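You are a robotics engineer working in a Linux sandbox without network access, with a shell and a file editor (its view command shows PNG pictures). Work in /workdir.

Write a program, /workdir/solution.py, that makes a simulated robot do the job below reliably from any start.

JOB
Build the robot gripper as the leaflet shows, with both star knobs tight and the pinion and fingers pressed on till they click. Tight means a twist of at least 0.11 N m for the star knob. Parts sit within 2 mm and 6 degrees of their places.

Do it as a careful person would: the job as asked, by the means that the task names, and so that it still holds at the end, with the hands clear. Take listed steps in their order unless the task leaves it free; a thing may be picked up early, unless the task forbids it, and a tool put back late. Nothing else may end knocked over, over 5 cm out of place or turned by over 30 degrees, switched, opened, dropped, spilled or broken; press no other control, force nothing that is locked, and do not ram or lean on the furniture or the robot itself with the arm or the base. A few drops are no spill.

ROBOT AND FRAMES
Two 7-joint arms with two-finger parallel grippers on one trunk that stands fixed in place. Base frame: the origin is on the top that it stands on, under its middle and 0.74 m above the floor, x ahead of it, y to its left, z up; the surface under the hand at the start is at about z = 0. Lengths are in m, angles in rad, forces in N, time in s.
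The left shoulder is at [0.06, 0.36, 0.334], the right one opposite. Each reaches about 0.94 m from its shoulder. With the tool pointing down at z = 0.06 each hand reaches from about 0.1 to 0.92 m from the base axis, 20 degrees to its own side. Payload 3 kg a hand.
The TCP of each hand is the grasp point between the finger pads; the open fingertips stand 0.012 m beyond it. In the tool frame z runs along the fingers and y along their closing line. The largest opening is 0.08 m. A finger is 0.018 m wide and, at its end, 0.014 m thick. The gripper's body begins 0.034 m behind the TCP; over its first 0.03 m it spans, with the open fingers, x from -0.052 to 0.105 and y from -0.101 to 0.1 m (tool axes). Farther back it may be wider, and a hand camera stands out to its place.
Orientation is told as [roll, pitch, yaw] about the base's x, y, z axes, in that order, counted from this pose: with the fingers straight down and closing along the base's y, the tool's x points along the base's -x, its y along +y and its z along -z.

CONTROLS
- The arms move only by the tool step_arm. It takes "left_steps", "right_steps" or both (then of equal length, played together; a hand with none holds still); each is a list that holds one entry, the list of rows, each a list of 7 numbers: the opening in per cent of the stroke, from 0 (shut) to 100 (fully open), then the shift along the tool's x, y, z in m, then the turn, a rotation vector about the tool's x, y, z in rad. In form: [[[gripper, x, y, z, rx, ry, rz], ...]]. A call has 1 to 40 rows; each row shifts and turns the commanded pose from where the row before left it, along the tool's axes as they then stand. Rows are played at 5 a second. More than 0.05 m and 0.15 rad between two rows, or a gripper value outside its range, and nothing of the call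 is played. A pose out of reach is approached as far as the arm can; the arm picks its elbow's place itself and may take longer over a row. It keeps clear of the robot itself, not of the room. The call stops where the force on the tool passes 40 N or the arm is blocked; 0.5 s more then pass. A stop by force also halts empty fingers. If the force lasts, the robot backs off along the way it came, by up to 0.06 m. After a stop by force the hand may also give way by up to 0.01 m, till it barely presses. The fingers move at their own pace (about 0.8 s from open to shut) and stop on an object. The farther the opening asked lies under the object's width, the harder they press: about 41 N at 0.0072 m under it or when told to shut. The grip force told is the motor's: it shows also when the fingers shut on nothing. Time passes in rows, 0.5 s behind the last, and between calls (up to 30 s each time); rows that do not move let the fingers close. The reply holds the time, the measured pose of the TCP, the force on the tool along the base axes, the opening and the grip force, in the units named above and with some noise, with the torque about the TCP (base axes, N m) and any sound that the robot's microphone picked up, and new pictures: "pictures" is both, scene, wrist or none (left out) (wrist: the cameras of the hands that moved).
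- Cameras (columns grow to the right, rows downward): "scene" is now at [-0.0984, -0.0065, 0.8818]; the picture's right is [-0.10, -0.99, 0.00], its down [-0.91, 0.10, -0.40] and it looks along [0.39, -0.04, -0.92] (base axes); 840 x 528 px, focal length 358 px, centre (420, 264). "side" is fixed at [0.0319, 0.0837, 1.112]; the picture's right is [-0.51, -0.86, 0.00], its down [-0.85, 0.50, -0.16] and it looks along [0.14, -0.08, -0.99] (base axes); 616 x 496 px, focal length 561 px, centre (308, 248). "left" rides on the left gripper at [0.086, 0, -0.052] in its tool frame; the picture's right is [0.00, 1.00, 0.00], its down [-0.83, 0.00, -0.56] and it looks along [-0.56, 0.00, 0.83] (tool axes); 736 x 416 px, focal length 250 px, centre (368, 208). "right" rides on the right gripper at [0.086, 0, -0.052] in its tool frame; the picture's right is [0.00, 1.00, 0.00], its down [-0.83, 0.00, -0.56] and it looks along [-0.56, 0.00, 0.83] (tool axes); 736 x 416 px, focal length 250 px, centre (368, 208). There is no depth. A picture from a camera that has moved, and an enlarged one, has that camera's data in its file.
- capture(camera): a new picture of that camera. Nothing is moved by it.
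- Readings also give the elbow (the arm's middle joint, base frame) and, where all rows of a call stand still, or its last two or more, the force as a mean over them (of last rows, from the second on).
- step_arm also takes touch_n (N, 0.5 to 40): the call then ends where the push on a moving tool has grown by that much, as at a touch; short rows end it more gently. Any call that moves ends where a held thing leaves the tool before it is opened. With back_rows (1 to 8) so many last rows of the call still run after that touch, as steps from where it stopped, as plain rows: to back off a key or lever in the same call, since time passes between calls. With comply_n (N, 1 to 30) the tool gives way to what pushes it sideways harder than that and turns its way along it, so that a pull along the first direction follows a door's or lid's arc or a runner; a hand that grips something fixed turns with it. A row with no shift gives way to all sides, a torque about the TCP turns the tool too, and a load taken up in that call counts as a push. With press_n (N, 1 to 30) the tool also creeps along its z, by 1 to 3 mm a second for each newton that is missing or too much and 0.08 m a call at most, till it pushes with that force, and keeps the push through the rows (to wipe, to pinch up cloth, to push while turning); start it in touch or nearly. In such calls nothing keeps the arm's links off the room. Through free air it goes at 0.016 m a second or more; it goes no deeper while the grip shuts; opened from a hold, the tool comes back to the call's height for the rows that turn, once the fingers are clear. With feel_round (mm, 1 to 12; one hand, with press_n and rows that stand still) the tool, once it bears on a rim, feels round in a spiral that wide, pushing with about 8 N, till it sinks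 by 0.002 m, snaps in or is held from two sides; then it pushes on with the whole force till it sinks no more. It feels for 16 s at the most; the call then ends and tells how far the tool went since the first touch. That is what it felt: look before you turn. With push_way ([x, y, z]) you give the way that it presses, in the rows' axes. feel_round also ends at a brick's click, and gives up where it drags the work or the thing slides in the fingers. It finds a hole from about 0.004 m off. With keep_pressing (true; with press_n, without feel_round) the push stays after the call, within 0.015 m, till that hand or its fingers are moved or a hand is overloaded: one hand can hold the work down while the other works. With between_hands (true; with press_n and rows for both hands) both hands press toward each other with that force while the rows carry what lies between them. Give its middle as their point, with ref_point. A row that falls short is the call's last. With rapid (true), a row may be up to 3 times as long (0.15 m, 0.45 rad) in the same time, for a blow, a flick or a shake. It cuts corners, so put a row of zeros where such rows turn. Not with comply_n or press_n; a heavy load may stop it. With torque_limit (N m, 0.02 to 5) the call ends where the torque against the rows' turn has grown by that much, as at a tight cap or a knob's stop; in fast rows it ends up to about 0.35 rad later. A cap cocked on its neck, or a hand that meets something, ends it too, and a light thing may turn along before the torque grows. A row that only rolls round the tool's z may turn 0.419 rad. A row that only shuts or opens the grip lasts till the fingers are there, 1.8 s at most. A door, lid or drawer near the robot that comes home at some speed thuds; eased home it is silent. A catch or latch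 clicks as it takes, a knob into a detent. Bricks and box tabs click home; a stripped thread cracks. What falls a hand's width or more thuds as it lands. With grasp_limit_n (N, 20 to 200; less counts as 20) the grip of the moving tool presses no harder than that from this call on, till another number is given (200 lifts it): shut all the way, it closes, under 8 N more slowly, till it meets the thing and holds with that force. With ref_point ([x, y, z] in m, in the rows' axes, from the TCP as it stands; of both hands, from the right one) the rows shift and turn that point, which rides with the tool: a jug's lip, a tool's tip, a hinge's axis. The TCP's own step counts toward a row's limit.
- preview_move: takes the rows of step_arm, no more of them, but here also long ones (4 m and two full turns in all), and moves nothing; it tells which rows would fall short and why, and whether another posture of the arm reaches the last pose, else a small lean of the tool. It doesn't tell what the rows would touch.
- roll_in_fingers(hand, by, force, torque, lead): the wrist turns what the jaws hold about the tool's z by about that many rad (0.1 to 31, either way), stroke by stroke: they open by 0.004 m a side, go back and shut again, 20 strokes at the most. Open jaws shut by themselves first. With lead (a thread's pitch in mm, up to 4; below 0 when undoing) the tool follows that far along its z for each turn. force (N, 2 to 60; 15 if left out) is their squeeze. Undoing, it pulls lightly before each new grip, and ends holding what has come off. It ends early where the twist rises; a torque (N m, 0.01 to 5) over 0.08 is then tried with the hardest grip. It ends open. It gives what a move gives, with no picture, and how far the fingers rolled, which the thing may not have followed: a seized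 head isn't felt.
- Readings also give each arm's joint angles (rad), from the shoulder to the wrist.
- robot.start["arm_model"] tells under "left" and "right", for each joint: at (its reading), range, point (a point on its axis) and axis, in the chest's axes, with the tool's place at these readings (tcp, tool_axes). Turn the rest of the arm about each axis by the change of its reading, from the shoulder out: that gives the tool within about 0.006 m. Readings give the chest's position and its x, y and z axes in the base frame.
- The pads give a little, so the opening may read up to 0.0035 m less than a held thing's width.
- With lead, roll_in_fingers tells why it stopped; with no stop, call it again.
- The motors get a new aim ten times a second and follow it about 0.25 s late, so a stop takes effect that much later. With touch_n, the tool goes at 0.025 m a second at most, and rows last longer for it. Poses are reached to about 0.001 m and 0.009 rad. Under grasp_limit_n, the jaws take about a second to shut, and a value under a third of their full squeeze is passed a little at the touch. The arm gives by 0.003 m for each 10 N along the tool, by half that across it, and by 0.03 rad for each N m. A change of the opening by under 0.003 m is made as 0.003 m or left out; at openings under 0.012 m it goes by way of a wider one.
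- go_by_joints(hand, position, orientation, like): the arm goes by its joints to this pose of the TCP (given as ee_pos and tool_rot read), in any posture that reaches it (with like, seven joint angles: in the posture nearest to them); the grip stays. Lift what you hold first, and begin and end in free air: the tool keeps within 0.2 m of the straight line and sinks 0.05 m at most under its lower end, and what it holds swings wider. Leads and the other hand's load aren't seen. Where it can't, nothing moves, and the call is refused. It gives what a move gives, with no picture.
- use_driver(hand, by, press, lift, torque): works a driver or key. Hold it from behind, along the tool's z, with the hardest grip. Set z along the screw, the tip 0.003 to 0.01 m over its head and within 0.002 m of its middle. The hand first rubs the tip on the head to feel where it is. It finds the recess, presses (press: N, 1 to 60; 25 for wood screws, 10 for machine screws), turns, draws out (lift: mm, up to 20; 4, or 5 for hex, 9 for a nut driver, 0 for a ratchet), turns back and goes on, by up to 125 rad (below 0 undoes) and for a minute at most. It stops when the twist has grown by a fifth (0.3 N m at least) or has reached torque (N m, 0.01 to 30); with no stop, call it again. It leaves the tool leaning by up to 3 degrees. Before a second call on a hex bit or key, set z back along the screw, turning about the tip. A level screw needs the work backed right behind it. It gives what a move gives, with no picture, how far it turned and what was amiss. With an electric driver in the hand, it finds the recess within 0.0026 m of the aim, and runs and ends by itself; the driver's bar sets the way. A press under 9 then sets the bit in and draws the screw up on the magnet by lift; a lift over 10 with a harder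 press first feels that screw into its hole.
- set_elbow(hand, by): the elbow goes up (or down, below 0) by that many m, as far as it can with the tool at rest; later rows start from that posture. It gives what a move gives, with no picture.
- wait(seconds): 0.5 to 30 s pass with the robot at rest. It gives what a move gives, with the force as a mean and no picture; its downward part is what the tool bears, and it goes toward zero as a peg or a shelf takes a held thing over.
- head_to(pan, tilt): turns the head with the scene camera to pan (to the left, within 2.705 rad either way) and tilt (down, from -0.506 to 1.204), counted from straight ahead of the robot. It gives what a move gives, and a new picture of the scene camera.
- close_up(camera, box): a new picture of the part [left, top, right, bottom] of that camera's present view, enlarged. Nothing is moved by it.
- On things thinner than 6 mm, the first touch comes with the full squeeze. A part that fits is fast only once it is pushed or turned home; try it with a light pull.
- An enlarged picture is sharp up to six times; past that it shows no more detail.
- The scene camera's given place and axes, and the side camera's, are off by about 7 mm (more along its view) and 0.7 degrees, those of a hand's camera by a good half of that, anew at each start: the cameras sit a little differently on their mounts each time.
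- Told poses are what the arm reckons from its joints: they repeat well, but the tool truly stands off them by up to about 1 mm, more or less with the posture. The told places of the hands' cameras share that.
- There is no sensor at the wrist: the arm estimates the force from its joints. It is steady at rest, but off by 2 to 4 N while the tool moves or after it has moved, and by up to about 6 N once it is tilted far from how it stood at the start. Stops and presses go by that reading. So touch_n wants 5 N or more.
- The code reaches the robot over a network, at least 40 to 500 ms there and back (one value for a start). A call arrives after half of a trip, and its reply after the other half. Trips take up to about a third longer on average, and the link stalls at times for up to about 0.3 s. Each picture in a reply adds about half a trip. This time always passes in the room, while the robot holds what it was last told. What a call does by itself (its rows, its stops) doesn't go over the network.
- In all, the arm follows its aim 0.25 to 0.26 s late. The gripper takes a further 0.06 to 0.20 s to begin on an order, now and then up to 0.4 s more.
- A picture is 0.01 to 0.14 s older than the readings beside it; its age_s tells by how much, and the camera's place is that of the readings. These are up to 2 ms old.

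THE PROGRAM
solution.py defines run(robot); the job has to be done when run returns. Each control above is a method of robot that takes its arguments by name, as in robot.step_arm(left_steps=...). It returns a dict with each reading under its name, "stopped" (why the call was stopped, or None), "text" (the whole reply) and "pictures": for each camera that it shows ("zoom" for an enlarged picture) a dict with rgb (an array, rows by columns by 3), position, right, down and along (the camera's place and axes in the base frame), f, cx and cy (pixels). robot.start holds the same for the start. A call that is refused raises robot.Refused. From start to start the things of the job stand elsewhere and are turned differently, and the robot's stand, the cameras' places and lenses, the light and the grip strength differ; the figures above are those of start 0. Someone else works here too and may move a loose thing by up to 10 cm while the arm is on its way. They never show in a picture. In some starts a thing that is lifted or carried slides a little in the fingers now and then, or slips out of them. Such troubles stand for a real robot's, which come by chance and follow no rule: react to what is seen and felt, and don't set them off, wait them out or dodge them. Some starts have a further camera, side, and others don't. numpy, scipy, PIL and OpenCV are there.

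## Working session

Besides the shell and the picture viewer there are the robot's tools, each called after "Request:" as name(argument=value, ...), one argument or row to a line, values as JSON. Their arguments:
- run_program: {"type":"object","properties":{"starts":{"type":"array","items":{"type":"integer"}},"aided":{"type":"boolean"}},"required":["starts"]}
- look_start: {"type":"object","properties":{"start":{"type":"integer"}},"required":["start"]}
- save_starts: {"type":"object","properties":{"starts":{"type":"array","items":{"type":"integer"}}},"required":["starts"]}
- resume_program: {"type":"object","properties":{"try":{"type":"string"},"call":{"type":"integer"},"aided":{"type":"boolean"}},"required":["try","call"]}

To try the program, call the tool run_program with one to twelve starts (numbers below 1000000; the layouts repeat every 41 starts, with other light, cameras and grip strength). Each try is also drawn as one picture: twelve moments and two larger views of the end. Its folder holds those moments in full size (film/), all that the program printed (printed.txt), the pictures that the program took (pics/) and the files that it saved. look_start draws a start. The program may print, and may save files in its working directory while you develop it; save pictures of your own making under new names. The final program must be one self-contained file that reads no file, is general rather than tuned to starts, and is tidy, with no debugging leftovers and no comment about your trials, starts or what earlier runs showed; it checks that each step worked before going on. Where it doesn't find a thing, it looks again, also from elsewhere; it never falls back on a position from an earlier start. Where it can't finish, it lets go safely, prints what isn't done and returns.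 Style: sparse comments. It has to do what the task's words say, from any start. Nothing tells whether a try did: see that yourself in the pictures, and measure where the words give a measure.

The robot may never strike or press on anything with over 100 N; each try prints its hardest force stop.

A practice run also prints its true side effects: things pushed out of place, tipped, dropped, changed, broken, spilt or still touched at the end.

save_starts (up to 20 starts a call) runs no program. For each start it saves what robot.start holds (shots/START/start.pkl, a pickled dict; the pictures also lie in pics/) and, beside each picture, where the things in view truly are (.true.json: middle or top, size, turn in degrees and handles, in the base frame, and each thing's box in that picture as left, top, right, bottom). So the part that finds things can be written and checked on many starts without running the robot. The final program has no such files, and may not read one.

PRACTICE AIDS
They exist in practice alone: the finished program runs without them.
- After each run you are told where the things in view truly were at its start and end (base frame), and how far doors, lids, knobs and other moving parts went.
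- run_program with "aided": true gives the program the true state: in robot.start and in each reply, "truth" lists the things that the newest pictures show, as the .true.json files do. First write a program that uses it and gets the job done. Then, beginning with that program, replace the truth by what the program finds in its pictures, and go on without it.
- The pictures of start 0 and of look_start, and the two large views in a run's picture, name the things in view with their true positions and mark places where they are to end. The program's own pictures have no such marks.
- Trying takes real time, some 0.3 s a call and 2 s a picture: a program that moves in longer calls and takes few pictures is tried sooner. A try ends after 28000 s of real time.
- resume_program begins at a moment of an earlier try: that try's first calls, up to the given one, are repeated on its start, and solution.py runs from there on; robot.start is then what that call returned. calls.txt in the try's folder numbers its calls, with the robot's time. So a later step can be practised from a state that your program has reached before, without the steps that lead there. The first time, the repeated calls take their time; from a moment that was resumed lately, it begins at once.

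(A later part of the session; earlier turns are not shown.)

```bash
cd /workdir && cat src/40_space.py src/50_arm.py src/60_rig.py
```

```text
# ---------------------------------------------------------------- keeping clear

def box(T, x0, x1, y0, y1, z0, z1):
    """A box in the frame T, as its own frame and half its size."""
    low, high = np.array([x0, y0, z0]) * MM, np.array([x1, y1, z1]) * MM
    return T @ pose((low + high) / 2), (high - low) / 2


def filling(boxes):
    """Balls that cover these boxes."""
    balls = []
    for T, half in boxes:
        r = max(half.min(), 5 * MM)
        axes = [np.linspace(-1, 1, math.ceil(1.5 * max(h - r, 0) / r) + 1) * max(h - r, 0) for h in half]
        balls += [(*put(T, p), 1.2 * r) for p in itertools.product(*axes)]
    return np.array(balls).reshape(-1, 4)


def clearance(boxes, P):
    """The distance from the points P to the nearest box."""
    return np.min([np.linalg.norm(np.maximum(np.abs(put(inv(T), P)) - half, 0), axis=-1) for T, half in boxes], 0)


def ball_gap(A, B):
    d = (A[..., :3] ** 2).sum(-1)[..., None] + (B[..., :3] ** 2).sum(-1)[..., None, :]
    d -= 2 * A[..., :3] @ np.swapaxes(B[..., :3], -1, -2)
    return (np.sqrt(np.maximum(d, 0)) - A[..., 3:] - B[..., None, :, 3]).min((-1, -2))


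def strain(hand, Q):
    """How awkward the postures Q are."""
    slack = np.minimum(Q - LOW, HIGH - Q)
    return (0.25 * Q[..., 2] ** 2 + 0.2 * Q[..., 4] ** 2 + 0.1 * Q[..., 0] ** 2 + 0.01 * Q[..., 6] ** 2
            + (np.maximum(0.35 - slack, 0) ** 2).sum(-1) * 8 + np.maximum(Q[..., 3] + 0.9, 0) ** 2 * 6)


def tightness(room):
    return 2 * max(1 - room / 0.015, 0) ** 2


class Space:
    """The room around one arm whose tool fills the given balls, and has to stay away from the barred poses."""

    def __init__(self, hand, tool, boxes, balls, barred):
        self.hand, self.tool, self.balls, self.barred = hand, tool, balls, barred
        frames = np.array([inv(T) for T, _ in boxes])
        self.axes, self.origin = frames[:, :3, :3].reshape(-1, 3), frames[:, :3, 3].ravel()
        self.half = np.concatenate([half for _, half in boxes])
        self.base = BASE_BALLS[hand]

    def gap(self, B):
        q = (np.abs(B[..., :3] @ self.axes.T + self.origin) - self.half).reshape(B.shape[:-1] + (-1, 3))
        gap = (np.sqrt((np.maximum(q, 0) ** 2).sum(-1).min(-1)) - B[..., 3]).min(-1)
        floor = (B[..., 2] - B[..., 3]).min(-1) + 0.5 * MM
        return np.where(floor < 0, floor, np.minimum(gap, ball_gap(B, self.balls)))

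    def tool_room(self, poses):
        B = carried(np.asarray(poses), self.tool)
        return np.minimum(self.gap(B), ball_gap(B, self.base))

    def arm_room(self, Q):
        links = arm_balls(self.hand, Q, self.tool)
        wrist = np.concatenate(links[4:], -2)
        own = np.min([ball_gap(wrist, self.base), ball_gap(wrist, np.concatenate(links[:2], -2)) - 25 * MM,
                      ball_gap(links[7], links[4][..., :5, :])], 0)
        return np.minimum(own, self.gap(np.concatenate(links[1:7], -2) + [0, 0, 0, 10 * MM]))

    def room(self, Q):
        return np.minimum(self.arm_room(Q), self.tool_room(chain(self.hand, Q)[7]))

    def stance(self, poses):
        """The cost and first posture of the best way to pass through these tool poses, or None."""
        families = [postures(self.hand, T, margin=0.05) for T in poses]
        gaps = [offset(T, B) for T in poses for B in self.barred]
        if not all(len(f) for f in families) or any(dist(d[:3]) < 0.015 and dist(d[3:]) < 0.25 for d in gaps):
            return None
        order = np.argsort(strain(self.hand, families[-1]))
        for some in (order[:12], order[12::3]):
            steps = [families[-1][some]]
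            cost = np.zeros(len(some))
            for family in families[-2::-1]:
                d = np.linalg.norm(steps[-1][:, None] - family, axis=2)
                cost += np.where(d.min(1) < 0.8, 0, np.inf)
                steps.append(family[d.argmin(1)])
            Q = np.array(steps)
            if len(some):
                room = self.arm_room(Q).min(0)
                cost += strain(self.hand, Q).max(0) + np.where(room > 0, np.maximum(1 - room / 0.03, 0) ** 2, np.inf)
                if cost.min() < np.inf:
                    return float(cost.min()), Q[-1, cost.argmin()]
        return None

    def lane(self, T, back):
        """The cost and first posture of a straight move that ends at T and begins that far back, or None."""
        path = [pose(back * k) @ T for k in np.linspace(1, 0, 6)]
        room = self.tool_room(path).min()
        stance = room > MM and self.stance([path[0], path[-1]])
        return (stance[0] + tightness(room), stance[1]) if stance else None

    def free_roll(self, q):
        """How far the hand can roll on about its own axis."""
        rolls = np.linspace(0.1, FULL_STROKE, 30)
        Q = q + rolls[:, None] * np.eye(7)[6]
        blocked = (Q[:, 6] > 2.5) | (self.tool_room(chain(self.hand, Q)[7]) < 6 * MM)
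        return rolls[blocked].min(initial=FULL_STROKE) - 0.1

    def hubs(self, ends):
        """Postures to pass by: spread over the table with the tool down, and around both ends."""
        rng = np.random.default_rng(0)
        folds = [(-0.75, -2.75), (-0.3, -2.5), (0.1, -2.3), (-0.45, -2.15), (0.15, -1.8), (-0.9, -2.4)]
        nodes = [(q1, q2, 0, q4, 0, q2 - q4, q7) for q1 in np.arange(-2, 2.1, 0.5) for q2, q4 in folds
                 for q7 in (ends[0][6], ends[1][6], (ends[0][6] + ends[1][6]) / 2)]
        for q in ends:
            T = chain(self.hand, q)[7]
            for shift in [(0, 0, 0.05), (0, 0, 0.12), (0, 0, 0.22), (0.1, 0, 0.05), (-0.1, 0, 0.1), (0.15, 0, 0.15)]:
                nodes += nearest(self.hand, pose(shift) @ T, q)
            nodes += list(q + rng.normal(0, 0.25, (25, 7)))
        Q = np.clip(nodes, LOW + 0.05, HIGH - 0.05)
        return Q[(self.room(Q) > 0.02) & (chain(self.hand, Q)[7][:, 2, 3] > 0.1)]

    def route(self, q0, q1):
        """Postures to go by from q0 to q1 with room to spare, or None."""
        room = np.minimum(self.room(np.array([q0, q1])) - MM, 0.015)

        def passable(a, b):
            Q = np.linspace(a, b, 3 + int(np.abs(a - b) @ [30, 30, 25, 25, 15, 12, 8]))
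            near = [np.linalg.norm(Q - q, axis=1) for q in (q0, q1)]
            need = np.minimum(0.015, np.minimum(room[0] + 0.03 * near[0], room[1] + 0.03 * near[1]))
            height = chain(self.hand, Q)[7][:, 2, 3]
            return (height.min() > min(height[0], height[-1], 0.1) - 0.02
                    and all((self.room(Q[k::4]) > need[k::4]).all() for k in (2, 0, 1, 3) if k < len(Q)))

        if passable(q0, q1):
            return [q1]
        nodes = np.vstack([q0, q1, self.hubs((q0, q1))])
        places = chain(self.hand, nodes)[7][:, :3, 3]
        cost = 0.3 + cdist(nodes * [1, 1, 1, 1, 0.6, 0.6, 0.3], nodes * [1, 1, 1, 1, 0.6, 0.6, 0.3]) + 2 * cdist(places, places)
        cost[0, 1] = cost[1, 0] = np.inf
        known = set()
        for _ in range(700):
            before = dijkstra(cost, indices=1, return_predecessors=True)[1]
            if before[0] < 0:
                break
            path = [0]
            while path[-1] != 1:
                path.append(before[path[-1]])
            for a, b in zip(path, path[1:]):
                if (a, b) not in known and not passable(nodes[a], nodes[b]):
                    cost[a, b] = cost[b, a] = np.inf
                    break
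                known.add((a, b))
            else:
                return list(nodes[path[1:]])
        return None


# ---------------------------------------------------------------- driving an arm

CAMERA = pose((0.0864, 0, -0.052), turn((0, -0.597, 0)) @ rz(PI / 2))
GIVE = 0.35 * MM


class Trouble(Exception):
    """A step did not go as it should."""


class Lost(Trouble):
    """A part is not where it should be; it was last near that place."""

    def __init__(self, message, kind, place):
        super().__init__(message)
        self.kind, self.place = kind, place


class Link:
    """The robot and its latest readings."""

    def __init__(self, robot):
        self.robot, self.now, self.clicks = robot, robot.start, 0

    def call(self, control, **arguments):
        try:
            reply = getattr(self.robot, control)(**arguments)
        except self.robot.Refused as refusal:
            note("REFUSED", control, str(refusal))  #DEV
            raise Trouble(f"{control} was refused ({refusal})") from None
        if "left_ee_pos" in reply:
            self.now = reply
        heard = [line for line in reply["text"].splitlines() if line.startswith("heard")]
        self.clicks += any("snap" in line or "click" in line for line in heard)
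        trace(control, arguments, reply)  #DEV
        return reply

    def zoom(self, camera, corner, size):
        return self.call("close_up", camera=camera, box=[*corner.tolist(), *(corner + size).tolist()])["pictures"]["zoom"]


class Arm:
    def __init__(self, link, hand):
        self.link, self.hand = link, hand
        self.opening, self.mount, self.calibrated = self.width, np.zeros(6), False
        self.load, self.hold, self.grip, self.gripped, self.aim = None, None, None, 0.0, self.T
        self.lens = View(link.now["pictures"].get(hand) or link.call("capture", camera=hand)["pictures"][hand])
        self.gaps, self.barred = [], []

    def read(self, name):
        return np.array(self.link.now[f"{self.hand}_{name}"], float)

    @property
    def T(self):
        return pose(self.read("ee_pos"), Rotation.from_euler("xyz", self.read("tool_rot")).as_matrix() @ DOWN)

    @property
    def q(self):
        return SIGN[self.hand] * self.read("joint angles") + ZERO[self.hand]

    @property
    def width(self):
        return float(self.read("grip_width"))

    def mind_load(self, reply):
        if self.load and self.opening == 0 and ("left the tool" in (reply["stopped"] or "") or self.width < self.gripped / 2):
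            kind, self.load = self.load.kind, None
            raise Lost(f"the {kind} slipped out of the {self.hand} hand", kind, self.T[:3, 3] * [1, 1, 0])
        return reply

    def play(self, poses, **options):
        """Plays one row for each of these poses, and keeps track of the commanded pose."""
        for k in range(0, len(poses), 40):
            path = [self.aim] + poses[k:k + 40]
            rows = [[min(self.opening / 0.08, 1) * 100, *offset(a, b).tolist()] for a, b in zip(path, path[1:])]
            reply = self.link.call("step_arm", **{f"{self.hand}_steps": [rows]}, **options)
            short = "out of reach" in reply["text"]
            self.aim = self.T if reply["stopped"] or short else path[-1]
            if short:
                self.barred.append(poses[-1])
            elif "press_n" in options and not reply["stopped"]:
                self.aim = nudge(self.aim, (0, 0, offset(self.aim, self.T)[2] + GIVE * options["press_n"], 0, 0, 0))
            note("   rows", len(rows), "miss", np.round(offset(path[-1], self.T) * 1000, 1), "F", self.read("contact_force"), "w", self.width)  #DEV
            if self.mind_load(reply)["stopped"]:
                break
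        return reply

    def line(self, A, B, pace):
        d = offset(A, B)
        n = max(1, math.ceil(max(dist(d[:3]) / pace, dist(d[3:]) / min(5 * pace, 0.14))))
        return [nudge(A, d * k / n) for k in range(1, n + 1)]

    def glide(self, T, pace=0.025, **options):
        """A straight move, at that pace in m a row."""
        return self.play(self.line(self.aim, T, pace), **options)

    def settle(self, T, pace=0.015, **options):
        """A straight move whose last row is large enough to get past the arm's dead band."""
        near = nudge(lifted(T, 1.5 * MM), (0, 0, 0, 0, 0, 0.012))
        return self.play(self.line(self.aim, near, pace) + [near, T], **options)

    def jaws(self, opening):
        self.opening = opening = min(opening, 0.08)
        for _ in range(4):
            if abs(self.width - opening) < 3 * MM:
                return
            self.play([self.aim] * 2)
        raise Trouble(f"the {self.hand} jaws don't open")

    def shut(self, width):
        """Shuts the jaws, and tells whether they hold something of that width."""
        self.opening, before = 0.0, 1.0
        for _ in range(3):
            self.play([self.aim] * 2)
            if self.width < width + 2.5 * MM or self.width > before - MM:
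                break
            before = self.width
        self.gripped = self.width
        return -3.6 * MM < self.width - width < 2.5 * MM

    def roll(self, angle, pace=0.4, **options):
        """Turns the hand about its own axis, clockwise as seen from behind."""
        angles = np.linspace(0, angle, 2 + int(abs(angle) / pace))[1:]
        if self.play([self.aim @ at(yaw=a) for a in angles], **options)["stopped"]:
            raise Trouble(f"the {self.hand} hand was stopped as it turned")

    def ease(self):
        """Takes the push off after a press."""
        self.glide(nudge(self.aim, (0, 0, offset(self.aim, self.T)[2], 0, 0, 0)))

    def rise(self, height):
        self.aim = self.T
        self.glide(lifted(self.aim, height))

    def swing(self, q):
        T = chain(self.hand, q)[7]
        try:
            reply = self.link.call("go_by_joints", hand=self.hand, position=T[:3, 3].tolist(),
                                   orientation=Rotation.from_matrix(T[:3, :3] @ DOWN).as_euler("xyz").tolist(),
                                   like=((q - ZERO[self.hand]) * SIGN[self.hand]).tolist())
        except Trouble:
            note("   by rows", np.round(self.q, 2), np.round(q, 2))  #DEV
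            path = [self.aim, *chain(self.hand, np.linspace(self.q, q, 11)[1:])[7]]
            return self.play([S for A, B in zip(path, path[1:]) for S in self.line(A, B, 0.025)])
        self.aim = self.T if reply["stopped"] else T
        note("   swing", self.hand, np.round(q, 2), "miss", np.round(np.abs(self.q - q).max(), 3), np.round(dist(self.T[:3, 3], T[:3, 3]) * 1000, 1), reply["stopped"] or "")  #DEV
        return self.mind_load(reply)

    def screens(self, T):
        """The jaws and what they hold, with the tool at T."""
        jaws = [(JAW, T @ pose(R=rz(a)) @ pose((0, self.width / 2, 0))) for a in (0, PI)]
        return jaws + ([(self.load.shape, T @ self.hold)] if self.load else [])

    def view(self, picture):
        """The told places of camera and tool disagree by a constant, which is taken out here."""
        self.gaps.append(picture["position"] - (self.T @ CAMERA)[:3, 3])
        view = View(dict(picture, position=picture["position"] - np.median(self.gaps, 0)), self.mount)
        view.tool = view.told @ inv(CAMERA)
        view.screens = self.screens(view.tool)
        return view

    def wide(self):
        return self.view(self.link.call("capture", camera=self.hand)["pictures"][self.hand])

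    def look(self, points, margin=0.004):
        """An enlarged picture of these points."""
        lens = self.lens
        lens.told = self.T @ CAMERA
        lens.remount(self.mount)
        uv = np.clip(lens.project(points), 0, lens.size)
        extent = uv.max(0) - uv.min(0) + 2 * margin * lens.scale(np.mean(points, 0))
        size = np.round(lens.size * np.clip((extent / lens.size).max(), 1 / 6, 1)).astype(int)
        corner = np.clip((uv.max(0) + uv.min(0) - size) / 2, 0, lens.size - size).astype(int)
        return self.view(self.link.zoom(self.hand, corner, size))


# ---------------------------------------------------------------- the table and the two arms

PARKED = {hand: np.array([0.7 * s, -0.45, 0, -2.35, 0, 1.4, -0.8 * s]) for hand, s in zip(HANDS, (1, -1))}
MAST = ([box(at(yaw=k * PI / 4), -49, 49, -20, 20, 0, 60) for k in range(4)]
        + [box(at(), -34, 34, -34, 34, 60, 84), box(at(), -110, 75, -25, 25, 84, 107),
           box(pose((0, 0, 0.104), turn((0, -0.11, 0))), -40, 16, -22, 22, 0, 900), box(at(), -200, -20, -70, 70, 780, 1000)])
FENCES = [box(at(), 735, 1200, -1500, 1500, 0, 1200), box(at(), -600, 800, 790, 1200, 0, 1200)]


class Thing:
    """A part of the kit. Its source is the wide picture that showed it, till it has been seen from close by."""

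    def __init__(self, kind, T, merit=1.0, source=None):
        self.kind, self.shape, self.T, self.merit, self.source = kind, SHAPES[kind], T, merit, source
        self.members = [(kind, np.eye(4))]

    def boxes(self, T=None):
        T = self.T if T is None else T
        return [box(T @ seat, *b) for kind, seat in self.members for b in BULK[kind]]

    def points(self, T=None):
        corners = list(itertools.product(*zip(self.shape.low, self.shape.high)))
        return put(self.T if T is None else T, corners)

    @property
    def middle(self):
        return put(self.T, self.shape.middle)

    @property
    def upright(self):
        return self.T[2, 2] > 0.98

    @property
    def spin(self):
        """How far to look for its heading."""
        return 0 if self.kind == "spacer" and self.upright else 0.06

    def set_member(self, n, kind, seat):
        self.members[n:n + 1] = [(kind, seat)]
        self.shape = merged([(SHAPES[k], S) for k, S in self.members])

    def drop_member(self):
        self.members.pop()
        self.set_member(0, *self.members[0])


class Clutter:
    kind = "clutter"

    def __init__(self, T, size, source=None):
        self.T, self.size, self.source = T, np.array(size), source

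    def boxes(self):
        return [(lifted(self.T, self.size[2] / 2), self.size / 2)]


class Rig:
    def __init__(self, robot):
        self.link = Link(robot)
        self.arms = [Arm(self.link, hand) for hand in HANDS]
        self.things, self.bulky, self.clutter = [], [], []

    def other(self, arm):
        return self.arms[arm is self.arms[0]]

    def everything(self, skip=()):
        return [t for t in self.things + self.bulky + self.clutter if t not in skip]

    def space(self, arm, opening, skip=(), beside=None, load=np.zeros((0, 4))):
        """The room for an arm with that opening and load, beside the other arm's balls (parked, if not given)."""
        other = self.other(arm).hand
        beside = arm_balls(other, PARKED[other], hand_balls(0.08)) if beside is None else beside
        balls = np.vstack([np.vstack(beside) + [0, 0, 0, 25 * MM], BASE_BALLS[other]])
        boxes = MAST + FENCES + [b for t in self.everything(skip) for b in t.boxes()]
        return Space(arm.hand, np.vstack([hand_balls(min(opening, 0.08)), load]), boxes, balls, arm.barred)

    def travel(self, arm, q):
        other = self.other(arm)
        load = filling(arm.load.boxes(arm.hold) if arm.load else [])
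        route = self.space(arm, arm.width, (), arm_balls(other.hand, other.q, hand_balls(other.width)), load).route(arm.q, q)
        if route is None:
            raise Trouble(f"the {arm.hand} arm finds no free way")
        for via in route:
            pieces = math.ceil((np.abs(via - arm.q) / [1.0, 1.0, 1.2, 1.2, 1.6, 1.6, 6]).max())
            for step in np.linspace(arm.q, via, pieces + 1)[1:]:
                if arm.swing(step)["stopped"]:
                    raise Trouble(f"the {arm.hand} arm was stopped on its way")
                if apart(arm.hand, arm.q, step) > 0.08:
                    raise Trouble(f"the {arm.hand} arm took another posture")

    def park(self, arm):
        if dist(arm.q, PARKED[arm.hand]) > 0.2:
            self.travel(arm, PARKED[arm.hand])

    def engage(self, arm, q):
        self.park(self.other(arm))
        self.travel(arm, q)

    def effort(self, arm, q):
        """The cost of bringing an arm to that posture."""
        other = self.other(arm)
        return 0.12 * dist(arm.q, q) + 0.3 * (dist(other.q, PARKED[other.hand]) > 0.2)

    def viewpoints(self, arm, P, height, yaws=np.arange(12) * PI / 6):
        """(cost, posture, heading) for upright poses of the hand from which its camera sees P."""
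        space, found = self.space(arm, arm.width), []
        for yaw in yaws:
            T = pose(P + UP * height, rz(yaw) @ DOWN) @ pose((0.35 * height - 0.07, 0, 0))
            stance = space.tool_room(T) > 0.02 and space.stance([T])
            if stance:
                found.append((*stance, yaw))
        return found
```

```bash
cd /workdir && cat src/70_handling.py src/75_plan.py
```

```text
# ---------------------------------------------------------------- taking parts up and setting them down

RISE = 0.07
HOME = np.array([0.33, 0.0, 0.0])
Grip = namedtuple("Grip", "T width cost put rest", defaults=(0.0, np.eye(4), np.eye(4)))
Pick = namedtuple("Pick", "cost arm thing T grip back q")

# The point, closing line and width for turning a part over or moving it aside.
PINCHES = {"body": [((x, 0, 35), Y, 56) for x in (0, 25, -25)],
           "servo": [((0, 0, 24), Y, 20), ((0, 0, 27), X, 54)],
           "pinion": [((0, 0, 4), rz(PI / 16) @ Y, 26.2)],
           "rack": [((0, 0, 9), X, 72), ((30, 0, 31), X, 9), ((30, 0, 31), Y, 7), ((0, 1.6, 9), Y, 13.4), ((-28, 1.6, 9), Y, 13.4)],
           "spacer": [((0, 0, 13.5), Y, 12)],
           "cover": [((x, 0, 10), Y, 56) for x in (0, 25, -25, 50, -50)],
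           "knob": [((0, 0, 8.6), X, 21), ((0, 0, 8.6), Y, 18.4)],
           "finger": [((0, 0, 42), Y, 14), ((0, 0, 42), X, 8), ((0, 19, 8), Z, 16), ((0, 9.2, 8), Y, 34.5)],
           "tip": [((0, 0, 14), X, 14.7), ((0, 0, 14), Y, 20.6)]}
LEANS = list(itertools.product((0, 15, -15, 25, -25, 35, -35, 45, -45, 55, -55, 65, -65), (0, 7, -7, 14, -14), [0]))
FLIPS = list(itertools.product(range(-55, 56, 4), [0], (0, 6, 12)))


def pad_height(T, width):
    """How high the jaws' lowest corner is over the table."""
    return T[2, 3] + 12.3 * MM * T[2, 2] - 9.3 * MM * abs(T[2, 0]) - (width / 2 + 0.02) * abs(T[2, 1])


def regrips(kind, T):
    """Grips by which a part that lies as in T can be set down the same way up, or more upright."""
    shape, up, found = SHAPES[kind], T[2, :3], []
    bulk = [box(at(), *b) for b in BULK[kind]]
    for (point, axis, width), rest in itertools.product(PINCHES[kind], RESTS[kind][kind == "cover":]):
        goal = rest[2, :3]
        plain = up @ goal > 0.98
        if max(abs(axis @ up), abs(axis @ goal)) > 0.3 or not (plain or goal[2] > up[2] + 0.5) or up @ goal < -0.5:
            continue
        rest = pose(-put(rest, shape.middle) * [1, 1, 0]) @ rest
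        for (tilt, roll, short), y in itertools.product(np.radians(LEANS if plain else FLIPS), (axis, -axis)):
            z = -turn(y * tilt) @ unit(up - y * (y @ up))
            G = pose(np.array(point) * MM, turn(np.cross(y, up) * roll) @ np.c_[np.cross(y, z), y, z])
            leaning = grounded(shape, rest @ pose(R=turn(y * short * np.sign(np.cross(up, goal) @ y))))
            for S in (T, leaning):
                G[:3, 3] += unit(S[2, :3] - y * (y @ S[2, :3])) * max(1.5 * MM - pad_height(S @ G, width * MM), 0)
            palms = carried(np.array([T @ G, leaning @ G, G]), PALM_BALLS)
            room = (palms[:2, :, 2] - PALM_BALLS[:, 3]).min()
            # Each pad has to meet the part well inside its own edges.
            pads = put(G, [(0, s * (width / 2 - 1) * MM, z * MM) for s in (1, -1) for z in (0, 5, 10)])
            if (room > 2 * MM and (clearance(bulk, palms[2, :, :3]) > PALM_BALLS[:, 3] + MM).all()
                    and clearance(bulk, pads).reshape(2, 3).min(1).max() < 3 * MM):
                cost = abs(tilt) * plain + 15 * abs(roll) + 6 * short + max(1 - room / 0.01, 0)
                found.append(Grip(G, width * MM, cost + abs(point[0]) / 100 + abs(axis @ X) * 0.3, leaning, rest))
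    return found


class Handler(Scout):
    def picks(self, thing, T, choices, enough=8):
        """Some ways to take the thing from the pose T by these (cost, arm, grip), the best first."""
        spins, spaces, options, found = SPINS.get(thing.kind, 1) if abs(T[2, 2]) > 0.98 else 1, {}, [], []
        T = lifted(T, max(-put(T, thing.shape.corners)[:, 2].min(), 0))
        for (cost, arm, grip), spin in itertools.product(choices, range(spins)):
            S = T @ at(yaw=2 * PI * spin / spins)
            G = lifted(S @ grip.T, max(MM - pad_height(S @ grip.T, grip.width), 0))
            spaces.setdefault((arm, grip.width), []).append((cost + grip.cost, S, G, grip))
        for (arm, width), group in spaces.items():
            space = self.space(arm, width + 12 * MM, [thing])
            rooms = space.tool_room([G for _, _, G, _ in group])
            options += [(cost + tightness(room), arm, space, *rest) for room, (cost, *rest) in zip(rooms, group) if room > MM]
        for _, arm, space, S, G, grip in sorted(options, key=lambda o: o[0])[:40 * enough]:
            if sum(pick.arm is arm for pick in found) < enough:
                for cost, back, q in itertools.islice(self.ways_out(arm, space, thing, S, G), 1):
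                    cost += min(c for c, a, g in choices if a is arm and g is grip) + grip.cost + self.effort(arm, q)
                    found.append(Pick(cost, arm, thing, S, grip._replace(T=inv(S) @ G), back, q))
        return sorted(found, key=lambda p: p.cost)

    def ways_out(self, arm, space, thing, T, G):
        """Yields (cost, way, posture) for straight ways up from a grip, from whose end the thing is in view."""
        if not len(postures(arm.hand, G)):
            return
        load = filling(thing.boxes(T))
        for slant in (0, 0.6, -0.6, 1.05, -1.05):
            back = turn(G[:3, 1] * slant) @ UP * (RISE + 0.025 * abs(slant))
            x, y, z = put(inv(pose(back) @ G @ CAMERA), put(T, thing.shape.middle))
            if abs(x) < z and abs(y) < 0.65 * z and space.gap(carried(pose(back), load)) > 0:
                lane = space.lane(G, back)
                if lane:
                    yield lane[0] + abs(slant), back, lane[1]

    def crowding(self, thing, places):
        """What it costs to have the thing at these (x, y, heading), among the other things."""
        long = thing.kind in ("body", "cover")
        ways = np.c_[np.cos(places[:, 2]), np.sin(places[:, 2]), 0 * places[:, 2]]
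        spine = (places * [1, 1, 0] + UP * 0.01)[:, None] + ways[:, None] * np.linspace(-0.05, 0.05, 5)[:, None] * long
        cost = np.zeros(len(places))
        for other in self.everything([thing]):
            gap = clearance(other.boxes(), spine).min(1) - (0.032 if long else thing.shape.radius)
            reach = 0.11 if other.kind in ("body", "finger", "leaflet", "carton") else 0.06
            cost += np.where(gap > 0.012, 2 * np.maximum(1 - gap / reach, 0) ** 2, np.inf)
        return cost

    def free_places(self, thing):
        """(cost, frame) for some free places on the table."""
        places = np.array(list(itertools.product(np.arange(0.2, 0.47, 0.02), np.arange(-0.4, 0.41, 0.02),
                                                 np.arange(12) * PI / 6)))
        away = np.linalg.norm(places[:, :2] - HOME[:2], axis=1)
        if thing.kind == "body":
            cost = 60 * away ** 2 + 0.6 * np.cos(places[:, 2]) ** 2
        else:
            cost = 4 * away ** 2 + np.linalg.norm(places[:, :2] - thing.middle[:2], axis=1)
        cost += self.crowding(thing, places)
        found = []
        while len(found) < 72 and cost.min() < np.inf:
            x, y, yaw = places[cost.argmin()]
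            found.append((cost.min(), pose((x, y, 0), rz(yaw))))
            cost[(np.abs(places - (x, y, yaw)) < (0.07, 0.07, 0.1)).all(1)] = np.inf
        return found

    def berths(self, arm, thing, grip, places):
        """(cost, frame, posture) for those places at which a thing in that grip can be set down."""
        space = self.space(arm, grip.width + 12 * MM, [thing])
        lanes = [(cost, F, space.lane(self.landing(F, grip, grip.T), UP * RISE)) for cost, F in places]
        return [(cost + lane[0], F, lane[1]) for cost, F, lane in lanes if lane]

    @staticmethod
    def landing(frame, grip, G):
        T = frame @ grip.put @ G
        return lifted(T, max(MM - pad_height(T, grip.width), 0))

    def plan_shift(self, thing, prospect):
        """The best (pick, frame, posture) to move a thing to a pose whose prospect is not None."""
        grips, places, options, plans, prospects = regrips(thing.kind, thing.T), self.free_places(thing), [], [], {}
        for arm, rises in itertools.product(self.arms, (True, False)):
            choices = [(0, arm, grip) for grip in grips if (grip.rest[2, 2] > thing.T[2, 2] + 0.3) == rises]
            for pick in self.picks(thing, thing.T, choices)[:4 if rises else 2]:
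                options += [(pick.cost + cost + 0.12 * dist(pick.q, q) + 3 * (1 - pick.grip.rest[2, 2]), pick, F, q)
                            for cost, F, q in self.berths(arm, thing, pick.grip, places)]
        for cost, pick, F, q in sorted(options, key=lambda o: o[0]):
            key = (F @ pick.grip.rest).tobytes()
            if key not in prospects:
                prospects[key] = prospect(F @ pick.grip.rest)
            if prospects[key] is not None:
                plans.append((cost + prospects[key], pick, F, q))
            if len(plans) > 4 or len(prospects) > 40:
                break
        note("  shift", thing.kind, len(grips), len(options), len(prospects), [round(p[0], 1) for p in plans])  #DEV
        return min(plans, key=lambda p: p[0])[1:] if plans else None

    def shift(self, thing, prospect):
        """Turns or moves a thing, and tells whether it found a way to try."""
        plan = self.plan_shift(thing, prospect)
        if plan and self.take(plan[0]):
            self.put_down(plan[0].arm, plan[0].grip, *plan[1:])
        return bool(plan)

    def take(self, pick):
        """Goes over a thing and takes it, unless a close look shows that the pick doesn't suit it."""
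        arm, thing = pick.arm, pick.thing
        self.calibrate(arm)
        arm.jaws(pick.grip.width + 12 * MM)
        self.engage(arm, pick.q)
        steep = self.identify(arm, thing)
        self.glance(arm)
        for again in self.picks(thing, thing.T, [(0, arm, pick.grip)], 16) if thing.T[2, :3] @ pick.T[2, :3] > 0.98 else ():
            way = offset(arm.T, pose(again.back) @ again.T @ again.grip.T)
            if dist(way[:3]) < 0.04 and dist(way[3:]) < 0.6 and apart(arm.hand, again.q, arm.q) < 0.2:
                thing.T = again.T
                self.grasp(again, steep)
                return True
        return False

    def grasp(self, pick, steep):
        arm, thing, grip = pick.arm, pick.thing, pick.grip
        goal = thing.T @ grip.T
        top = pose(0.85 * pick.back) @ goal
        arm.play(arm.line(arm.aim, top, 0.02) + arm.line(top, goal, 0.005), touch_n=12)
        if dist(arm.T[:3, 3], goal[:3, 3]) > 3 * MM:
            arm.barred.append(goal)
            raise Trouble(f"something is in the way next to the {thing.kind}")
        low = arm.look(thing.points(), 0.004)
        thing.T, _ = triangulate(steep, low, thing.shape, thing.T, thing.spin)
        snap("low_" + thing.kind, low, [(thing.shape, thing.T)])  #DEV
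        aside = ((thing.T @ grip.T)[:3, 3] - arm.T[:3, 3]) * [1, 1, 0]
        if dist(aside) > 1.5 * MM:
            arm.glide(pose(aside) @ arm.aim, 0.005)
        if not arm.shut(grip.width):
            raise Trouble(f"the jaws didn't get hold of the {thing.kind}")
        view = arm.look(thing.points(), 0.004)
        T, quality = slide(view, thing.shape, thing.T, 0.0025, thing.spin, sink=0)
        snap("shut_" + thing.kind, view, [(thing.shape, T)])  #DEV
        note("  shut", thing.kind, arm.width, round(quality, 2), mm(offset(thing.T, T)), "hold", mm(offset(inv(grip.T), inv(view.tool) @ T)))  #DEV
        if thing.kind == "cover" and T[2, 3] > 6 * MM:
            self.clutter.append(Clutter(lifted(T, -T[2, 3]), (0.072, 0.072, 0.012)))
        self.things.remove(thing)
        arm.load, arm.hold, arm.grip = thing, inv(view.tool) @ (T if quality > 0.15 else thing.T), grip
        arm.glide(pose(pick.back) @ arm.aim)

    def has_slid(self, arm):
        """Whether a picture shows the held part elsewhere in the jaws than it was."""
        shape = merged([(arm.load.shape, arm.hold)])
        view = arm.look(arm.load.points(arm.T @ arm.hold), 0.006)
        view.screens.pop()
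        _, still = refine([view], shape, view.tool, np.full(6, 1e-6))
        T, moved = locate(view, shape, view.tool, (0.003, 0, 0.006, 0, 0.12, 0), (0.003, 0.0005, 0.006, 0.003, 0.12, 0.01))
        before, after = (view.project(put(S, shape.P)) for S in (view.tool, T))
        slip = np.linalg.norm(after - before, axis=1).mean() / view.scale(put(T, shape.middle))
        snap("held_" + arm.load.kind, view, [(shape, T)])  #DEV
        note("  held", arm.load.kind, round(still, 2), round(moved, 2), mm(slip), mm(offset(view.tool, T)), "w", arm.width)  #DEV
        return moved > still + 0.05 and slip > 0.6 * MM

    def let_go(self, arm, spare):
        width, arm.load, arm.aim = arm.grip.width, None, arm.T
        arm.jaws(width + spare)

    def put_down(self, arm, grip, frame, q):
        thing = arm.load
        self.engage(arm, q)
        goal = self.landing(frame, grip, inv(arm.hold))
        top, near = lifted(goal, RISE - 0.01), lifted(goal, 8 * MM)
        arm.play(arm.line(arm.aim, top, 0.02) + arm.line(top, near, 0.005), touch_n=10)
        arm.glide(lifted(goal, -2 * MM), 0.001, touch_n=6)
        note("  put", thing.kind, mm(offset(goal, arm.T)), "height", mm(arm.T[2, 3] - goal[2, 3]), arm.read("contact_force"))  #DEV
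        if arm.T[2, 3] - goal[2, 3] > 0.012:
            self.clutter.append(Clutter(frame, (0.04, 0.04, 0.03)))
            raise Trouble(f"something is in the way under the {thing.kind}")
        thing.T = frame @ grip.rest
        self.things.append(thing)
        self.let_go(arm, 12 * MM)
        arm.rise(RISE)

    def put_aside(self, arm):
        """Sets what an arm holds on a free place."""
        arm.load.T = arm.T @ arm.hold
        berths = self.berths(arm, arm.load, arm.grip, self.free_places(arm.load))
        if not berths:
            raise Trouble(f"there is no free place for the {arm.load.kind}")
        _, frame, q = min(berths, key=lambda b: b[0] + self.effort(arm, b[2]))
        self.put_down(arm, arm.grip, frame, q)


# ---------------------------------------------------------------- the leaflet's steps and the ways to do them

def from_above(x, y, z, width, yaws=(0,)):
    return [Grip(at(x, y, z, yaw) @ pose(R=DOWN), width * MM) for yaw in yaws]


# Each part's seat in the body's frame, and the step whose part carries it.
Step = namedtuple("Step", "kind seat parent", defaults=(0,))
STEPS = [Step("body", at()), Step("servo", at(-10, 0, 4)), Step("pinion", at(0, 0, 38)),
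         Step("rack", at(0, -19, 30)), Step("rack", at(0, 19, 30, PI)),
         Step("spacer", at(64, 0, 30)), Step("spacer", at(-64, 0, 30)), Step("cover", at(0, 0, 48)),
         Step("knob", at(64, 0, 53)), Step("knob", at(-64, 0, 53)),
         Step("finger", at(30, 0, 54, PI), 3), Step("finger", at(-30, 0, 54), 4),
         Step("tip", at(30, 0, 86, PI), 10), Step("tip", at(-30, 0, 86), 11)]
KNOBS = [n for n, step in enumerate(STEPS) if step.kind == "knob"]

# Heights over the seat in mm: where the part meets the work, how far the hand lowers it, and below which it is in.
Fit = namedtuple("Fit", "grips meets lowest inside touch")
FITS = {"servo": Fit(from_above(0, 0, 38, 20, (0, PI)), 27, 8.5, 11, 12),
        "pinion": Fit(from_above(0, 0, 13, 26.2, [PI / 16]), 8, -1, 4.5, 8),
        "rack": Fit(from_above(30, 0, 30.5, 7, (0, PI)), 16, -0.5, 2.5, 12),
        "spacer": Fit(from_above(0, 0, 20, 12), 30, 0.5, 3, 12),
        "cover": Fit(from_above(0, 0, 10, 56), 18, 0, 2.5, 12),
        "knob": Fit(from_above(0, 0, 17, 18.4), 7, 2, 6.5, 5),
        "finger": Fit(from_above(0, 0, 28.6, 14, (0, PI)), 12, -1, 8, 10),
        "tip": Fit(from_above(0, 0, 22, 20.6) + from_above(0, 0, 22, 14.7, [PI / 2]), 24, -1, 19, 12)}

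# Where the shut fingertips press a part home.
THUMBS = {"servo": from_above(-8, 0, 45.4, 0, (0, PI)), "pinion": from_above(0, 0, 20.3, 0),
          "finger": from_above(0, 20, 28.3, 0, (PI / 2, -PI / 2)), "tip": from_above(0, 0, 40.3, 0, (0, PI / 2))}

# How one hand holds the cover while the other rolls the knob at its +x end to and fro.
HOLDS = [at(-66, 0, 50) @ pose(R=turn((0, -math.radians(tilt), 0)) @ rz(side) @ DOWN)
         for side, tilts in ((PI, (55, 65, 75)), (0, (25, 35, 45))) for tilt in tilts]
HOLD_LANE = 0.05
ROLLS = np.linspace(0, 1.6, 5)

Way = namedtuple("Way", "cost arm grip seat q")
Team = namedtuple("Team", "cost arm start q hold holder_q")


class Planner(Handler):
    def used_by(self, n):
        """The things that are off the table by step n."""
        return [t for t in self.things if t.kind in {s.kind for s in STEPS[:n]} - {STEPS[n].kind}]

    def way_in(self, n, T, arm, grip):
        """The best way for a hand with that grip down to a seat of a body at T, or None."""
        kind, spins, found = STEPS[n].kind, SPINS.get(STEPS[n].kind, 1), []
        space = self.space(arm, grip.width + 8 * MM, self.used_by(n))
        for spin in range(0, spins, math.ceil(spins / 8)):
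            seat = STEPS[n].seat @ at(yaw=2 * PI * spin / spins)
            lane = space.lane(T @ seat @ grip.T, UP * (FITS[kind].meets + 50) * MM)
            stroke = FULL_STROKE
            if lane and kind == "knob":
                stroke = space.free_roll(nearest(arm.hand, T @ seat @ grip.T, lane[1])[0])
            if lane and stroke > 2:
                found.append(Way(lane[0] + 0.4 * (FULL_STROKE - stroke) + self.effort(arm, lane[1]), arm, grip, seat, lane[1]))
        return min(found, key=lambda way: way.cost, default=None)

    def ways_in(self, n, T, grips):
        return [way for way in (self.way_in(n, T, arm, grip) for arm in self.arms for grip in grips) if way]

    def team(self, n, T):
        """The best way for one hand to roll a knob of a body at T while the other holds the far end, or None."""
        end, skip, options, teams = at(yaw=PI * (STEPS[n].seat[0, 3] < 0)), self.used_by(n), [], []
        for arm in self.arms:
            space = self.space(arm, 0.03, skip)
            for start in (end @ at(64, 0, 71, yaw) @ pose(R=DOWN) for yaw in np.arange(12) * PI / 6):
                path = [lifted(T @ start, RISE)] + [T @ start @ at(yaw=a) for a in ROLLS]
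                stance = space.tool_room(path).min() > 6 * MM and space.stance([path[0], *path[1::2]])
                options += [(*stance, arm, start, path)] if stance else []
        for cost, q, arm, start, path in sorted(options, key=lambda o: o[0]):
            if any(team.cost < cost + 0.5 for team in teams):
                break
            Q = [p for S, a in zip(path, (0, *ROLLS)) for p in nearest(arm.hand, S, q + a * np.eye(7)[6])]
            beside = [balls.reshape(-1, 4) for balls in arm_balls(arm.hand, np.array(Q), hand_balls(0.03))]
            space = self.space(self.other(arm), 0.075, skip, beside)
            lanes = [(space.lane(T @ end @ H, -HOLD_LANE * (T @ end @ H)[:3, 2]), end @ H) for H in HOLDS]
            teams += [Team(cost + lane[0], arm, start, q, hold, lane[1]) for lane, hold in lanes if lane]
        return min(teams, key=lambda team: team.cost, default=None)

    def site_cost(self, T):
        """How awkward the worst of the remaining steps is with the body at T; None if one can't be done."""
        worst = 0.0
        for n in range(len(self.body.members), len(STEPS)):
            costs = [way.cost for way in self.ways_in(n, T, FITS[STEPS[n].kind].grips)]
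            if not costs:
                return None
            worst = max(worst, min(costs))
        for n in KNOBS[max(len(self.body.members) - 1 - KNOBS[0], 0):]:
            team = self.team(n, T)
            if not team:
                return None
            worst = max(worst, team.cost)
        return worst

    def move_body(self):
        if len(self.body.members) > 10 or not self.shift(self.body, self.site_cost):
            raise Trouble("there is no way to bring the body to a better place")

    def prospect(self, thing, choices, T):
        """The cost of going on with a thing once it lies at T, or None."""
        if T[2, 2] < 0.98:
            choices = [(2, arm, grip) for grip in regrips(thing.kind, T) if grip.rest[2, 2] > T[2, 2] + 0.3
                       for arm in self.arms]
        return min((pick.cost for pick in self.picks(thing, T, choices, 2)), default=None)

    def make_room(self, thing):
        """Looks closer at a thing that no hand gets to, or else moves a neighbour away."""
        for arm in self.hover(thing.middle, 0.12, 1) if thing.source else ():
            self.calibrate(arm) if not arm.calibrated else self.identify(arm, thing)
            return self.glance(arm)
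        gaps = {t: clearance(t.boxes(), thing.middle) for t in self.things if t not in (thing, self.body)}
        for other in sorted((t for t in gaps if gaps[t] < 0.13), key=gaps.get):
            if self.shift(other, lambda T: 0.0 if dist(T[:3, 3], thing.middle) > 0.15 else None):
                return
        if clearance(self.body.boxes(), thing.middle) > 0.13:
            raise Trouble(f"no hand gets to the {thing.kind}")
        self.move_body()

    def fetch(self, n):
        """Takes a part for step n in a grip that suits its seat, and gives the arm that has it."""
        kind = STEPS[n].kind
        for _ in range(10):
            choices = [way[:3] for way in self.ways_in(n, self.body.T, FITS[kind].grips)]
            things = [t for t in self.loose(kind) if t.merit > 0.45] or self.loose(kind)
            picks = [pick for t in things if t.upright for pick in self.picks(t, t.T, choices)]
            if not choices:
                self.move_body()
            elif not things:
                self.search(kind)
            elif picks:
                pick = min(picks, key=lambda p: p.cost)
                if self.take(pick):
                    return pick.arm
            elif not any(self.shift(t, partial(self.prospect, t, choices)) for t in things):
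                self.make_room(max(things, key=lambda t: t.source is not None))
        raise Trouble(f"no way was found to take a {kind}")
```

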